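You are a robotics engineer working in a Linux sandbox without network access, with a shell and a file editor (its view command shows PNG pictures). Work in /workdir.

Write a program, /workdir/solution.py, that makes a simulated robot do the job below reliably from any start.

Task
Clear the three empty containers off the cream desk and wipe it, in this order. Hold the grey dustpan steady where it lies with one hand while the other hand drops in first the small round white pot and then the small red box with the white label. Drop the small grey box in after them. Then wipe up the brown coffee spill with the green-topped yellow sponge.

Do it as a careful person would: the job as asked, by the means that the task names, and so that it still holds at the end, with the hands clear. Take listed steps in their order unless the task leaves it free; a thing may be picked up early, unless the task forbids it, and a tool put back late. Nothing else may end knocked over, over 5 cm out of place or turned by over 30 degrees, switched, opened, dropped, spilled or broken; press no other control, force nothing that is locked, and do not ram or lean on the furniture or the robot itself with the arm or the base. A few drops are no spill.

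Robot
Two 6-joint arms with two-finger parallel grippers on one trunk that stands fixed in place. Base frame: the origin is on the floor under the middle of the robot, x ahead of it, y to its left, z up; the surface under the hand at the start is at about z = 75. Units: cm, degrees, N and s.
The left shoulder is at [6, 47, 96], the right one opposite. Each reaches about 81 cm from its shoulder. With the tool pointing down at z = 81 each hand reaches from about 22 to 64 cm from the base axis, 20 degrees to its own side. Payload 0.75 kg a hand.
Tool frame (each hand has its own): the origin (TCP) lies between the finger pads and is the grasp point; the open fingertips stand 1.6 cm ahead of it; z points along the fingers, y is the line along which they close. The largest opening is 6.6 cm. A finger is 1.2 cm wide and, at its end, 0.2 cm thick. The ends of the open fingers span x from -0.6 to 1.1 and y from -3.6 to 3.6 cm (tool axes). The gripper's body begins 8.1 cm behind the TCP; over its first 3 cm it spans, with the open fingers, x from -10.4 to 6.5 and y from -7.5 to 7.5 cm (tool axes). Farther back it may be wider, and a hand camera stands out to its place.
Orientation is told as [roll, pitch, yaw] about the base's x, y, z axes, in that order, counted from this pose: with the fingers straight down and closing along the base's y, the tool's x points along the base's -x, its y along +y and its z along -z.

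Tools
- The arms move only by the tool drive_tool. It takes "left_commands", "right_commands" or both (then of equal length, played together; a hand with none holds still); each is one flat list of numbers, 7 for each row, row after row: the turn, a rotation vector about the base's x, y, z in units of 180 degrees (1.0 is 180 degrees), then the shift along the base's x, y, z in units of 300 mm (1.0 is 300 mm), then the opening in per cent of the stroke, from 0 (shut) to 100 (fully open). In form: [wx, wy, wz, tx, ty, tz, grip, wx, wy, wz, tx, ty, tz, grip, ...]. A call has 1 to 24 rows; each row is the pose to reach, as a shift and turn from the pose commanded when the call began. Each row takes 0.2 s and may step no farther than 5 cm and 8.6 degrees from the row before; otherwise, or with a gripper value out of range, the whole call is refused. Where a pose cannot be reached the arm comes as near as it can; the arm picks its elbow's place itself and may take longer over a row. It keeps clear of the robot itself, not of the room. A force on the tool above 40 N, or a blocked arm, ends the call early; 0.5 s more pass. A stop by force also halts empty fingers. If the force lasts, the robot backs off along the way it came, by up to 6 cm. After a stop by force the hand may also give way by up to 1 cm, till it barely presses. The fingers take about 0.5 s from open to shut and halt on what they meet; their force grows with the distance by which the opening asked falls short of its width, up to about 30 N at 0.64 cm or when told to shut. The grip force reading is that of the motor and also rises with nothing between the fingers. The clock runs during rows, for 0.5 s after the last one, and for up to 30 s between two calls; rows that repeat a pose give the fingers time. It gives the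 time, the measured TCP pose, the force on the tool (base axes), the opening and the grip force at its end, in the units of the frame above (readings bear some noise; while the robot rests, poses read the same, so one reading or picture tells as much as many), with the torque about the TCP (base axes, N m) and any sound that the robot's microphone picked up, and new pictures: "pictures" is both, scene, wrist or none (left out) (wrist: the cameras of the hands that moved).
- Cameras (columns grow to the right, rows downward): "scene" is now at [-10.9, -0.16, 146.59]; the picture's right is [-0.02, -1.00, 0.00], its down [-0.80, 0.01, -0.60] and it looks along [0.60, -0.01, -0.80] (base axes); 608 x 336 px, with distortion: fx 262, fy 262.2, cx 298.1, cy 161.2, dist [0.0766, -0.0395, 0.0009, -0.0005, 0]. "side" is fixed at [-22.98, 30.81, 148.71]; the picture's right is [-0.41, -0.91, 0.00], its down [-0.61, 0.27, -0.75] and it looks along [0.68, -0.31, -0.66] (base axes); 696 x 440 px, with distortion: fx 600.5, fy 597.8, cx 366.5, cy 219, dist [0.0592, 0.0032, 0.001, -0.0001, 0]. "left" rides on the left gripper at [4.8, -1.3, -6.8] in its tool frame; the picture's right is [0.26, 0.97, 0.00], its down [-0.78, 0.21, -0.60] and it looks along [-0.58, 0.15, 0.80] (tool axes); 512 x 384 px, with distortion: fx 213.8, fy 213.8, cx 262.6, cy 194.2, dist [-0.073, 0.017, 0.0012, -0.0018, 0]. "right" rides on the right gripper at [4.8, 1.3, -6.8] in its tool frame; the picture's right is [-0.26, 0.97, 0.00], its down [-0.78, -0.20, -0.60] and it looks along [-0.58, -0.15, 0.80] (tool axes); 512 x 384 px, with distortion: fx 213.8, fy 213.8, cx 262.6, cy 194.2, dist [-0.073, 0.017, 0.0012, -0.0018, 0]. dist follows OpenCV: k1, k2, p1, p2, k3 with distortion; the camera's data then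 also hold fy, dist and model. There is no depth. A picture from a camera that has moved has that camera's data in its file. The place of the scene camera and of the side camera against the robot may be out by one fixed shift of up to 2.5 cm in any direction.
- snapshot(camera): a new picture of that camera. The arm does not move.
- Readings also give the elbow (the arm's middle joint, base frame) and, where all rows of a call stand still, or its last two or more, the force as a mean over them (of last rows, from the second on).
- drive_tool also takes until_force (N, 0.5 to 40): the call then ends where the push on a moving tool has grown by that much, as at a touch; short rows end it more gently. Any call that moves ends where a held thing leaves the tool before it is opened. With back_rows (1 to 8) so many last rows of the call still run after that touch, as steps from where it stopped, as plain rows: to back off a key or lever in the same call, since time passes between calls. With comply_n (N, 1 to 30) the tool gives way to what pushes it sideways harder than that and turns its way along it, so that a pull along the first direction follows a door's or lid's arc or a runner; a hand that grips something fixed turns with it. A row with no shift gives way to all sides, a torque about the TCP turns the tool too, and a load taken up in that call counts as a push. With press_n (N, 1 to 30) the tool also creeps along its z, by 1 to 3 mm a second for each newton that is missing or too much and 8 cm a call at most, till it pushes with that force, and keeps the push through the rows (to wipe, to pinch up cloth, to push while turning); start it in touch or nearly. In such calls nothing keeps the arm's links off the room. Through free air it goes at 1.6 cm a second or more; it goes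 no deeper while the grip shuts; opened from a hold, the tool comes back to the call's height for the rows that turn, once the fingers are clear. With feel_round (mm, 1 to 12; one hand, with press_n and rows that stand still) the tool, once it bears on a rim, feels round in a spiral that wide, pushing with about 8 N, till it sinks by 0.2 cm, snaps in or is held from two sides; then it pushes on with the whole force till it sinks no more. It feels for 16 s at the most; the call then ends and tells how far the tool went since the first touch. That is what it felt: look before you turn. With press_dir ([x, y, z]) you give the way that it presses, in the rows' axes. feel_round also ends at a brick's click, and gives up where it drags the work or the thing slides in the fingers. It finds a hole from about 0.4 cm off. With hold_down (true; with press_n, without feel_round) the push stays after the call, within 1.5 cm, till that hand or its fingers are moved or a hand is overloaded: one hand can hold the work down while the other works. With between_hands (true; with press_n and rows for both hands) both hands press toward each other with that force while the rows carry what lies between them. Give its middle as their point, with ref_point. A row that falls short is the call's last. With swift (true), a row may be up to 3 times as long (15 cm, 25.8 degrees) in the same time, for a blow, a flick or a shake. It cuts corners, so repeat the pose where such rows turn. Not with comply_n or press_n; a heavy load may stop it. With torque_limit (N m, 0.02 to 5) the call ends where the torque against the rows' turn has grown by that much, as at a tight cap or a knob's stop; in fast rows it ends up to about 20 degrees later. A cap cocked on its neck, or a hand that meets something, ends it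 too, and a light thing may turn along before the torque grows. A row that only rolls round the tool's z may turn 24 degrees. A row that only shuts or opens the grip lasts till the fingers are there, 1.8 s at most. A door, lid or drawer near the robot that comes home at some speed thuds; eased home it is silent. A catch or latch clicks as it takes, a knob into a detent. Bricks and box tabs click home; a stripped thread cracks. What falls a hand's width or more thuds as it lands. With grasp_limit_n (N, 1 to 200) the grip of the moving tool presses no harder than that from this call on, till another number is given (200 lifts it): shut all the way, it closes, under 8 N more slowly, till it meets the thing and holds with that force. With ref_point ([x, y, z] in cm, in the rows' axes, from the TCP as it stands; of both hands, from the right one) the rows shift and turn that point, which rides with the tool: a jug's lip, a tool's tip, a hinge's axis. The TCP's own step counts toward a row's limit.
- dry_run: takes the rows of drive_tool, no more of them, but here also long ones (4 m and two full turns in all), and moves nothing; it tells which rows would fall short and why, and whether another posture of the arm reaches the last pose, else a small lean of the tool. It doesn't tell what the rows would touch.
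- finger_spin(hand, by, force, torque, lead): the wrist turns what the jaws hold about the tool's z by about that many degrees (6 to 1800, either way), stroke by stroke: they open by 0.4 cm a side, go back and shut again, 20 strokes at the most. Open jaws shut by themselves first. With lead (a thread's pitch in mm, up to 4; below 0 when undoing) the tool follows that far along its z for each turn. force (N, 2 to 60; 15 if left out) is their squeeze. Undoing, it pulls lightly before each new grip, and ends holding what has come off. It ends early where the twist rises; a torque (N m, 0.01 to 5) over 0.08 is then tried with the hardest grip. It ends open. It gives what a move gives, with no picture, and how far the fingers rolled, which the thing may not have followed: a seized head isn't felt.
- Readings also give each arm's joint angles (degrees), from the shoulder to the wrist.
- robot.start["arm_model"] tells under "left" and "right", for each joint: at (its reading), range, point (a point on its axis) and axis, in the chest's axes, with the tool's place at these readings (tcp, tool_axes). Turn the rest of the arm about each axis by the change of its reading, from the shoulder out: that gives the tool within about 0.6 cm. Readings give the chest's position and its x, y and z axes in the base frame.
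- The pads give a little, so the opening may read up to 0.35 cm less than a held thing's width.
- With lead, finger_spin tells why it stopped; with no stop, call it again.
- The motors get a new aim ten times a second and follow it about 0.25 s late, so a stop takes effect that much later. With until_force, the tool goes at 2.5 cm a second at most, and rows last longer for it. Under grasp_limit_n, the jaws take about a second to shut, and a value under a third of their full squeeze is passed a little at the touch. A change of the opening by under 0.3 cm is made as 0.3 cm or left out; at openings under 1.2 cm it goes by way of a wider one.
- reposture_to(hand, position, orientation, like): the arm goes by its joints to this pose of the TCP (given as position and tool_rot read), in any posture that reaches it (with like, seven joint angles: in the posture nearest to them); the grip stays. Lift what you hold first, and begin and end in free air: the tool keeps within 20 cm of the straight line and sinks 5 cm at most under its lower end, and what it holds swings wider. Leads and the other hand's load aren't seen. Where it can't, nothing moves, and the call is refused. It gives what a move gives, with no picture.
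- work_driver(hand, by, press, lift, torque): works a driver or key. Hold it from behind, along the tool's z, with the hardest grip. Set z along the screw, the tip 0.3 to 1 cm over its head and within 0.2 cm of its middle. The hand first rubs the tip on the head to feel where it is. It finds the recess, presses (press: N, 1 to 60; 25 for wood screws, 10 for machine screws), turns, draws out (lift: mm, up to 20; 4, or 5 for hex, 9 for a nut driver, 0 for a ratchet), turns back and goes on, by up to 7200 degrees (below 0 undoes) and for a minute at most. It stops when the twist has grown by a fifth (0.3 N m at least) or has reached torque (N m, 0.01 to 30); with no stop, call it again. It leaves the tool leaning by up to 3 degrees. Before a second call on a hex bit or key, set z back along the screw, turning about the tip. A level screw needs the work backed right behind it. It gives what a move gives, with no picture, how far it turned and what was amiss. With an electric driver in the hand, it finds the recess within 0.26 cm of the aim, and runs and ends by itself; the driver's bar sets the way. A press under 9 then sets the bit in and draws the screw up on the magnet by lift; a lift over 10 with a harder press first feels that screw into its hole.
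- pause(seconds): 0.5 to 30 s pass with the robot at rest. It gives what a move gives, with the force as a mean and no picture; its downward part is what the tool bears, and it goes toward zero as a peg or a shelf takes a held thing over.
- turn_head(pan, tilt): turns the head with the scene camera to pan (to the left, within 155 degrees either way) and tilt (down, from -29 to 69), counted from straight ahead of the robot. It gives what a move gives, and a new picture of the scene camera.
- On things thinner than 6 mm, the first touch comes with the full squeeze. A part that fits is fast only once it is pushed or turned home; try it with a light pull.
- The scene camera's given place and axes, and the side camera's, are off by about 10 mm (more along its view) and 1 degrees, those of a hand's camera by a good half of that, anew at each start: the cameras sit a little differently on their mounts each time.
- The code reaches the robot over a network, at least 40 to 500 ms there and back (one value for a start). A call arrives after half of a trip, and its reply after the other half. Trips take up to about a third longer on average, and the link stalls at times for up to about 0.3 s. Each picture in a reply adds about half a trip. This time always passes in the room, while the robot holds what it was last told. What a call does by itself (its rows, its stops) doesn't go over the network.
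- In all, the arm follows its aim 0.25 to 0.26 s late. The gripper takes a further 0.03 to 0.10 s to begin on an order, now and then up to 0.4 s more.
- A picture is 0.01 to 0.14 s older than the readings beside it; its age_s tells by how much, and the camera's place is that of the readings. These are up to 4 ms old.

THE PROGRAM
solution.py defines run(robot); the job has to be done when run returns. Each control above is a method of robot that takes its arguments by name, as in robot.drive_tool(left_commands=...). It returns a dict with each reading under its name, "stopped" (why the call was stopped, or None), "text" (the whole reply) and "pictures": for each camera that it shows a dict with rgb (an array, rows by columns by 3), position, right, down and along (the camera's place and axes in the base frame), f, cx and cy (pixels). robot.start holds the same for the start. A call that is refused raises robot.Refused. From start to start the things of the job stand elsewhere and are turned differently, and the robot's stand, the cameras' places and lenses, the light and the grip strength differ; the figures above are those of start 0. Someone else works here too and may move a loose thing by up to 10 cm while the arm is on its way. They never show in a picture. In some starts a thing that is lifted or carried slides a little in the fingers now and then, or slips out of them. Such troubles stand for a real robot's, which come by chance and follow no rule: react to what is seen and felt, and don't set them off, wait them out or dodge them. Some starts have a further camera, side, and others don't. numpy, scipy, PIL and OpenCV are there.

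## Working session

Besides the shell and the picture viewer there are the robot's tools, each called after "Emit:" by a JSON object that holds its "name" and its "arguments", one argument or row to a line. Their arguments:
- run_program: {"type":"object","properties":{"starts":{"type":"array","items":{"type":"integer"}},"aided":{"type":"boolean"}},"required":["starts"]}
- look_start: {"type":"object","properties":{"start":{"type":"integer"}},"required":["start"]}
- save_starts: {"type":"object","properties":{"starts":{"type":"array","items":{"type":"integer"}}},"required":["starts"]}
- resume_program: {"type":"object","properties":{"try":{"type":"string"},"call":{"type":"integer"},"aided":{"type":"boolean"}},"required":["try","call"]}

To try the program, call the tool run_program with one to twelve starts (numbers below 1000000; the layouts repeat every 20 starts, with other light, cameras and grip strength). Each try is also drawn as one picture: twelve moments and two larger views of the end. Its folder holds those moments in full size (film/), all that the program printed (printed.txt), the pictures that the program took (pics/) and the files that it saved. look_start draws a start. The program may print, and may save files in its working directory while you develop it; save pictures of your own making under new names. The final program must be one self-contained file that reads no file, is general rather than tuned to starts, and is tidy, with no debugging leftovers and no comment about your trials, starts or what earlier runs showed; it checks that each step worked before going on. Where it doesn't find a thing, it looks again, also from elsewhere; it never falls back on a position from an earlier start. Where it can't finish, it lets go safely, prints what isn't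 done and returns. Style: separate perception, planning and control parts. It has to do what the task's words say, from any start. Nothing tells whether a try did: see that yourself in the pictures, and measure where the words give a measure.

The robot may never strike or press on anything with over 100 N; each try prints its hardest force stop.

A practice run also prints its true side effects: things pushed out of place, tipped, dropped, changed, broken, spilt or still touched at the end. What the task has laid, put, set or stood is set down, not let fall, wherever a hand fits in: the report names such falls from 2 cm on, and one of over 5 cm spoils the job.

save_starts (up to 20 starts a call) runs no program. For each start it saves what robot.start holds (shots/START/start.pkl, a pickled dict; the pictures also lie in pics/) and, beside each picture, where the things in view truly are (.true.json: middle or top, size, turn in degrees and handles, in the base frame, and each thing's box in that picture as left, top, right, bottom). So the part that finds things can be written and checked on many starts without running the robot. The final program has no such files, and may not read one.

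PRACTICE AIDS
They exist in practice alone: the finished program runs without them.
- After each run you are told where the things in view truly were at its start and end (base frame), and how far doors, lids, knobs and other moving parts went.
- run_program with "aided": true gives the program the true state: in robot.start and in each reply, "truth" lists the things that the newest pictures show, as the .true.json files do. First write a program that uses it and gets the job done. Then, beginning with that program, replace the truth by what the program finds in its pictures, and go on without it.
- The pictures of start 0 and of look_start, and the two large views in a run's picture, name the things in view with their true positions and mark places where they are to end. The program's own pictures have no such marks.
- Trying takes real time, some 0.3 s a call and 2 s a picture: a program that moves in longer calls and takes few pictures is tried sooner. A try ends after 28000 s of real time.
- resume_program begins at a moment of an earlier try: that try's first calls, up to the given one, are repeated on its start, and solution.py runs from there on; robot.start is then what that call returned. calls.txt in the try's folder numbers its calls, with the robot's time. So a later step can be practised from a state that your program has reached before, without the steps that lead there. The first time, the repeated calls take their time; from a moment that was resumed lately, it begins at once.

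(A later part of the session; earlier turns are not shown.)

```bash
cd /workdir && cat dev/armmodel.py dev/exp_base.py dev/util.py dev/t_scene.py; cat solution.py
```

```text
class ArmModel:
    """Kinematics of one arm with the elbow up, and a cover of spheres for its links and gripper."""

    # (distance from the elbow, height over the forearm's axis, radius)
    FOREARM = np.array([(0, 0, 4.8), (4, 0, 4.6), (8, 0, 3.6), (11, 0, 2.9), (14, 0, 2.9), (17, 0, 2.9),
                        (20, 0, 3.2), (23, 0, 3.8), (26.5, 0, 4.0), (30, 0, 4.0)])
    # (x, y, z, radius) in the tool frame
    PALM = np.array([(x, y, -9.8, 2.1) for x in (-2.0, 2.0) for y in (-5.8, -2.9, 0, 2.9, 5.8)]
                    + [(0, 0, -13, 3.6), (0, 0, -16.5, 3.8), (-5, 0, -12.5, 2.4), (-8.3, 0, -12.2, 3.3)])
    # (x, y beyond the finger's inner face, z, radius)
    FINGER = np.array([(0.25, 0.15, 1.15, 0.5), (0.25, 0.4, 0.3, 0.7), (0.15, 0.7, -0.8, 1.0),
                       (0, 1.1, -2.3, 1.4), (0, 1.5, -4.2, 1.9), (0, 1.5, -6.5, 2.2)])

    def __init__(self, side, start):
        model = start["arm_model"][side]
        points = np.array(model["point"]) + start["chest position"]
        self.side, self.shoulder = side, points[1]
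        self.upper, self.fore = np.linalg.norm(points[3] - points[1]), np.linalg.norm(points[5] - points[3])
        self.hand = np.linalg.norm(np.array(model["tcp"]) - model["point"][5])
        rise = points[3] - points[1]
        outward = unit((points[5] - points[1])[:2])
        self.crook = np.degrees(np.arctan2(rise[:2] @ outward, rise[2])) - model["at"][1]
        self.lowest_rise = 90 - self.crook - model["range"][1][1]
        self.lens = np.array([4.9, -1.3 if side == "left" else 1.3, -7.0, 1.7])

    def posture(self, p, R):
        """Elbows and wrists for stacks of tool poses, and how far (degrees) each is from a joint's end."""
        wrist = p - self.hand * R[..., 2]
        span = wrist - self.shoulder
        level = np.linalg.norm(span[..., :2], axis=-1)
        length = np.hypot(level, span[..., 2])
        cosine = (self.upper ** 2 + length ** 2 - self.fore ** 2) / (2 * self.upper * length)
        bend = np.degrees(np.arccos(cosine.clip(-1, 1))) - 300 * (cosine - 1).clip(0)
        rise = np.arctan2(span[..., 2], level) + np.radians(bend.clip(0))
        outward = span * [1, 1, 0] / level[..., None]
        elbow = self.shoulder + self.upper * (np.cos(rise)[..., None] * outward + np.sin(rise)[..., None] * UP)
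        forearm = (wrist - elbow) / np.linalg.norm(wrist - elbow, axis=-1, keepdims=True)
        hinge = np.cross(forearm, R[..., 2])
        pitch = np.degrees(np.arccos((forearm * R[..., 2]).sum(-1).clip(-1, 1)))
        hinge /= np.linalg.norm(hinge, axis=-1, keepdims=True) + 1e-9
        roll = np.degrees(np.arccos((hinge * np.cross(UP, outward)).sum(-1).clip(-1, 1)))
        twist = np.degrees(np.arccos((hinge * R[..., 1]).sum(-1).clip(-1, 1)))
        slack = np.min([bend - 8, np.degrees(rise) - self.lowest_rise, pitch - 18, 122 - pitch,
                        100 - roll, 160 - twist, 2 * (level - 12)], axis=0)
        return elbow, wrist, slack

    def spheres(self, p, R, opening):
        """Centres (poses, spheres, 3) and radii of the cover; the fingers' come last."""
        elbow, wrist, _ = self.posture(p, R)
        upper = elbow - self.shoulder
        side = np.cross(UP, wrist - self.shoulder)
        side /= np.linalg.norm(side, axis=-1, keepdims=True)
        angle = np.radians(self.crook)
        corner = np.cos(angle) * (np.cos(angle) * upper - np.sin(angle) * np.cross(side, upper))
        shares = np.linspace(0.2, 1, 7)
        centres = [self.shoulder + shares[:, None] * corner[..., None, :],
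                   elbow[..., None, :] + self.FOREARM[:, :1] / 30 * (wrist - elbow)[..., None, :]]
        local = np.vstack([self.PALM, self.lens]
                          + [(self.FINGER + [0, opening / 2, 0, 0]) * [1, sign, 1, 1] for sign in (1, -1)])
        centres.append(p[..., None, :] + local[:, :3] @ np.swapaxes(R, -1, -2))
        radii = np.r_[np.full(6, 3.0), 4.5, self.FOREARM[:, 2], local[:, 3]]
        return np.concatenate(centres, axis=-2), radii
import pickle, time
import numpy as np, cv2
from scipy.spatial.transform import Rotation as Rot
R0=np.diag([-1.,1,-1])
LOG=[]
def Rz(a): return Rot.from_euler('z',a,degrees=True).as_matrix()
def Ry(a): return Rot.from_euler('y',a,degrees=True).as_matrix()
def Rx(a): return Rot.from_euler('x',a,degrees=True).as_matrix()
def ori(yaw,tilt=0,roll=0): return Rz(yaw)@Ry(-tilt)@Rx(roll)@R0
class X:
    def __init__(s,robot):
        s.r=robot; s.last=robot.start; s.grip={'left':100,'right':100}; LOG.append(('start',robot.start))
    def pose(s,h):
        return np.array(s.last[h+'_position']), Rot.from_euler('xyz',s.last[h+'_tool_rot'],degrees=True).as_matrix()@R0
    def rel(s,h,d,w=(0,0,0),grip=None,step=3.0,hold=1,tag='',**kw):
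        d=np.array(d,float);w=np.array(w,float)
        if grip is not None: s.grip[h]=grip
        n=int(min(24-hold,max(1,np.ceil(max(np.linalg.norm(d)/step,np.degrees(np.linalg.norm(w))/7)))))
        rows=[]
        for i in list(range(1,n+1))+[n]*hold:
            rows+=[*(w*i/n/np.pi),*(d*i/n/30),s.grip[h]]
        r=s.r.drive_tool(**{h+'_commands':[float(v) for v in rows]},**kw)
        s.last=r; LOG.append((tag,r))
        if r['stopped']: print('STOPPED',r['stopped'])
        return r
    def go(s,h,p,R,**kw):
        p0,Rc=s.pose(h)
        r=s.rel(h,np.array(p)-p0,Rot.from_matrix(R@Rc.T).as_rotvec(),**kw)
        p1,R1=s.pose(h)
        print('go',h,np.round(p,1),'err',np.round(p1-p,2),np.round(np.degrees(Rot.from_matrix(R1@R.T).as_rotvec()),1),'F',r[h+'_force'],'t',r['t'],r[h+'_joint angles'])
        return r
    def snap(s,c,tag=''):
        r=s.r.snapshot(camera=c); LOG.append((tag,r)); return r
    def save(s):
        pickle.dump(LOG,open('log.pkl','wb'))
import pickle,json,glob,os
import numpy as np, cv2
from scipy.spatial.transform import Rotation as Rot
def camR(p): return np.array([p['right'],p['down'],p['along']],float)
def K(p): return np.array([[p['f'],0,p['cx']],[0,p.get('fy',p['f']),p['cy']],[0,0,1.]])
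def proj(p,X,R=None,C=None):
    R=camR(p) if R is None else R; C=np.array(p['position']) if C is None else C
    Xc=(np.atleast_2d(X)-C)@R.T
    return cv2.projectPoints(Xc,np.zeros(3),np.zeros(3),K(p),np.array(p['dist'],float))[0][:,0]
def corners(t):
    if 'corners' in t and 'size' not in t:
        c=np.array(t['corners'])[:,:2]
        return np.array([[*q,z] for q in c for z in (75,t['top_z'])])
    s=np.array(t['size'])/2; R=Rot.from_euler('z',t['yaw'],degrees=True).as_matrix()
    return np.array([np.array(t['centre'])+R@(s*[a,b,c]) for a in(-1,1) for b in(-1,1) for c in(-1,1)])
def load(s):
    d=pickle.load(open(f'/workdir/shots/{s}/start.pkl','rb'))
    T={c:{t['name']:t for t in json.load(open(f'/workdir/shots/{s}/pics/000_{c}.true.json'))['things']} for c in d['pictures']}
    return d,T
from scipy.optimize import least_squares
def refine(p,T,trans=True):
    """camera corrected from the true boxes' middles"""
    X=[];U=[]
    for n,t in T.items():
        if 'box' not in t or t['centre'][2]>100 or n not in('tablet pot','spare parts box','washer box','sponge','short stack pump power switch','short stack detector power switch','degasser power switch'): continue
        b=t['box']
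        if b[0]<2 or b[1]<2 or b[2]>p['rgb'].shape[1]-2 or b[3]>p['rgb'].shape[0]-2: continue
        X.append(t['centre']);U.append([(b[0]+b[2])/2-.5,(b[1]+b[3])/2-.5])
    X=np.array(X);U=np.array(U);R0=camR(p);C0=np.array(p['position'])
    def f(v):
        return np.r_[(proj(p,X,R0@Rot.from_rotvec(v[:3]).as_matrix().T,C0+v[3:])-U).ravel(),v[:3]/0.017*0.7,v[3:]/1.5*0.7]
    v=least_squares(f,np.zeros(6),loss='soft_l1').x
    q=dict(p); R=R0@Rot.from_rotvec(v[:3]).as_matrix().T
    q['right'],q['down'],q['along']=R; q['position']=C0+v[3:]
    return q,v
def ortho(p,z,x0,x1,y0,y1,s=8,grid=10,off=(0,0)):
    xs=np.arange(x1,x0,-1/s);ys=np.arange(y1,y0,-1/s)
    X,Y=np.meshgrid(xs,ys,indexing='ij')
    uv=proj(p,np.c_[X.ravel()+off[0],Y.ravel()+off[1],np.full(X.size,z)]).reshape(*X.shape,2).astype(np.float32)
    im=cv2.remap(p['rgb'][:,:,::-1].copy(),uv[...,0],uv[...,1],cv2.INTER_CUBIC)
    if grid:
        for x in range(int(np.ceil(x0/grid))*grid,int(x1)+1,grid):
            r=int((x1-x)*s); im[min(r,len(im)-1),::3]=(255,255,0); cv2.putText(im,str(x),(2,r-2),0,.4,(255,255,0),1)
        for y in range(int(np.ceil(y0/grid))*grid,int(y1)+1,grid):
            c=int((y1-y)*s); im[::3,min(c,im.shape[1]-1)]=(255,255,0); cv2.putText(im,str(y),(c+2,12),0,.4,(255,255,0),1)
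    return im
def offs(T):
    for c in T:
        if 'alcohol spray bottle' in T[c]: return np.array(T[c]['alcohol spray bottle']['centre'][:2])-[40.2,43.5]
import sys,time; sys.path.insert(0,'/workdir/dev')
from util import *
exec(open('/workdir/src/0_head.py').read()+open('/workdir/src/1_percept.py').read())
NM={POT:'tablet pot',RED_BOX:'spare parts box',GREY_BOX:'washer box',SPONGE:'sponge',PAN:'dustpan'}
def truthpose(t):
    if 'size' in t: return Pose.flat(*t['centre'][:2],t['yaw']+(90 if t['name']=='washer box' else 0))
    c=np.array(t['corners'])[:,:2]; e=max([c[1]-c[0],c[2]-c[1]],key=np.linalg.norm)
    return Pose.flat(*t['centre'][:2],heading(e))
def alltruth(T):
    o={}
    for c in T:
        for n,t in T[c].items():
            if t['centre'][2]<100 or n!='spare parts box': o[n]=t
    return o
def draw(im,s,f=1,col=(255,0,255)):
    for u in outline(s.view,s.shape,s.pose)[1]:
        if abs(u).max()<3000: cv2.circle(im,(int((u[0]+.5)*f),int((u[1]+.5)*f)),1 if f>1 else 0,col,-1)
if __name__=='__main__':
  ids=sorted(int(x) for x in os.listdir('shots')); cam=sys.argv[1]
  for s in ids:
    d,T=load(s); A=alltruth(T); o=offs(T)
    if cam not in d['pictures']: continue
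    p=refine(d['pictures'][cam],T[cam])[0] if cam in('scene','side') else d['pictures'][cam]
    v=View(p); line=f'{s:3d}'; t0=time.time()
    for n in (PAN,RED_BOX,SPONGE,GREY_BOX,POT):
        f=find_pan(v,(25,-35),(55,5)) if n==PAN else find_small(v,n,SHAPES[n][:1],o+[25,-5],o+[68,35])
        if f is None: line+=f' | {n[:5]} none'+' '*22; continue
        for part in f.shape.parts: v.hide(f.pose.outward(part))
        if NM[n] not in A: line+=' | ?'; continue
        t=truthpose(A[NM[n]]); e=f.pose.p-t.p
        line+=f' | {n[:5]} {e[0]:5.1f} {e[1]:5.1f} {wrap(f.pose.yaw-t.yaw,f.shape.period or 1e-9):4.0f} s{f.score:.2f} c{getattr(f,"match",f.coverage):.1f}'
    print(line,round(time.time()-t0,1))
import pickle, time
import numpy as np, cv2
from scipy.spatial.transform import Rotation as Rot
R0=np.diag([-1.,1,-1])
LOG=[]
def Rz(a): return Rot.from_euler('z',a,degrees=True).as_matrix()
def Ry(a): return Rot.from_euler('y',a,degrees=True).as_matrix()
def Rx(a): return Rot.from_euler('x',a,degrees=True).as_matrix()
def ori(yaw,tilt=0,roll=0): return Rz(yaw)@Ry(-tilt)@Rx(roll)@R0
class X:
    def __init__(s,robot):
        s.r=robot; s.last=robot.start; s.grip={'left':100,'right':100}; LOG.append(('start',robot.start))
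    def pose(s,h):
        return np.array(s.last[h+'_position']), Rot.from_euler('xyz',s.last[h+'_tool_rot'],degrees=True).as_matrix()@R0
    def rel(s,h,d,w=(0,0,0),grip=None,step=3.0,hold=1,tag='',**kw):
        d=np.array(d,float);w=np.array(w,float)
        if grip is not None: s.grip[h]=grip
        n=int(min(24-hold,max(1,np.ceil(max(np.linalg.norm(d)/step,np.degrees(np.linalg.norm(w))/7)))))
        rows=[]
        for i in list(range(1,n+1))+[n]*hold:
            rows+=[*(w*i/n/np.pi),*(d*i/n/30),s.grip[h]]
        r=s.r.drive_tool(**{h+'_commands':[float(v) for v in rows]},**kw)
        s.last=r; LOG.append((tag,r))
        if r['stopped']: print('STOPPED',r['stopped'])
        return r
    def go(s,h,p,R,**kw):
        p0,Rc=s.pose(h)
        r=s.rel(h,np.array(p)-p0,Rot.from_matrix(R@Rc.T).as_rotvec(),**kw)
        p1,R1=s.pose(h)
        print('go',h,np.round(p,1),'err',np.round(p1-p,2),np.round(np.degrees(Rot.from_matrix(R1@R.T).as_rotvec()),1),'F',r[h+'_force'],'t',r['t'],r[h+'_joint angles'])
        return r
    def snap(s,c,tag=''):
        r=s.r.snapshot(camera=c); LOG.append((tag,r)); return r
    def save(s):
        pickle.dump(LOG,open('log.pkl','wb'))
def run(robot):
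    x=X(robot)
    try:
        print(robot.start.keys())
        r=x.go('right',[30,-30,108],ori(30),pictures='none'); print(r['text'])
        r=x.go('left',[42,18,104],ori(0),pictures='wrist'); print(r['text']); print({k:v for k,v in r.items() if k not in('pictures','text','truth')})
        for p,o in [([44,16,96],(0,0)),([44,16,96],(-45,0)),([44,16,96],(-90,0)),([44,16,96],(-30,25)),([44,16,96],(30,0)),([52,20,90],(-30,0)),([52.7,19.8,84],(-30,0)),
                    ([59.7,22.6,86],(-20,20)),([59.7,22.6,81],(10,20)),([49.3,28,86],(7,0)),([49.3,28,81],(7,0)),([40,18,88],(-40,0)),([30,15,86],(-60,0)),([29.8,15,80],(-107,0)),([34,12,92],(-40,0)),([40,-3,92],(-50,20)),([41,-8,86],(-55,30))]:
            x.go('left',p,ori(*o),pictures='none')
            x.go('left',p,ori(*o),pictures='wrist',tag='look')
        x.go('left',[40,12,95],ori(-30),pictures='none')
        for d in [.1,.1,.1,.1,.1,.1,.1,.1,-.1,-.1,-.1,-.1,-.1,-.1,-.1,-.1,-.1,-.1]:
            r=x.rel('left',[0,d,0],pictures='none'); print(d,r['left_position'],r['left_tool_rot'],r['left_force'])
        for d in [.2,.2,.2,.2,.2,.2,-.2,-.2,-.2,-.2,-.2,-.2,-.2,-.2]:
            r=x.rel('left',[0,0,d],pictures='none'); print(d,r['left_position'],r['left_tool_rot'],r['left_force'])
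        for g in [75,50,25,0,100]:
            r=x.rel('left',[0,0,0],grip=g,pictures='wrist',tag='grip'); print(g,r['left_opening'],r['left_grip_force'])
        r=robot.dry_run(left_commands=[0,0,0,1.2,0,0,100]); print(r)
        r=robot.dry_run(left_commands=[0,0,0,-.9,0,-.55,100]); print(r)
        r=robot.dry_run(left_commands=[0,0,0,-.3,-1.4,.3,100]); print(r)
        r=robot.turn_head(pan=0,tilt=55); LOG.append(('head',r)); print(r['text'])
    finally:
        x.save()
```

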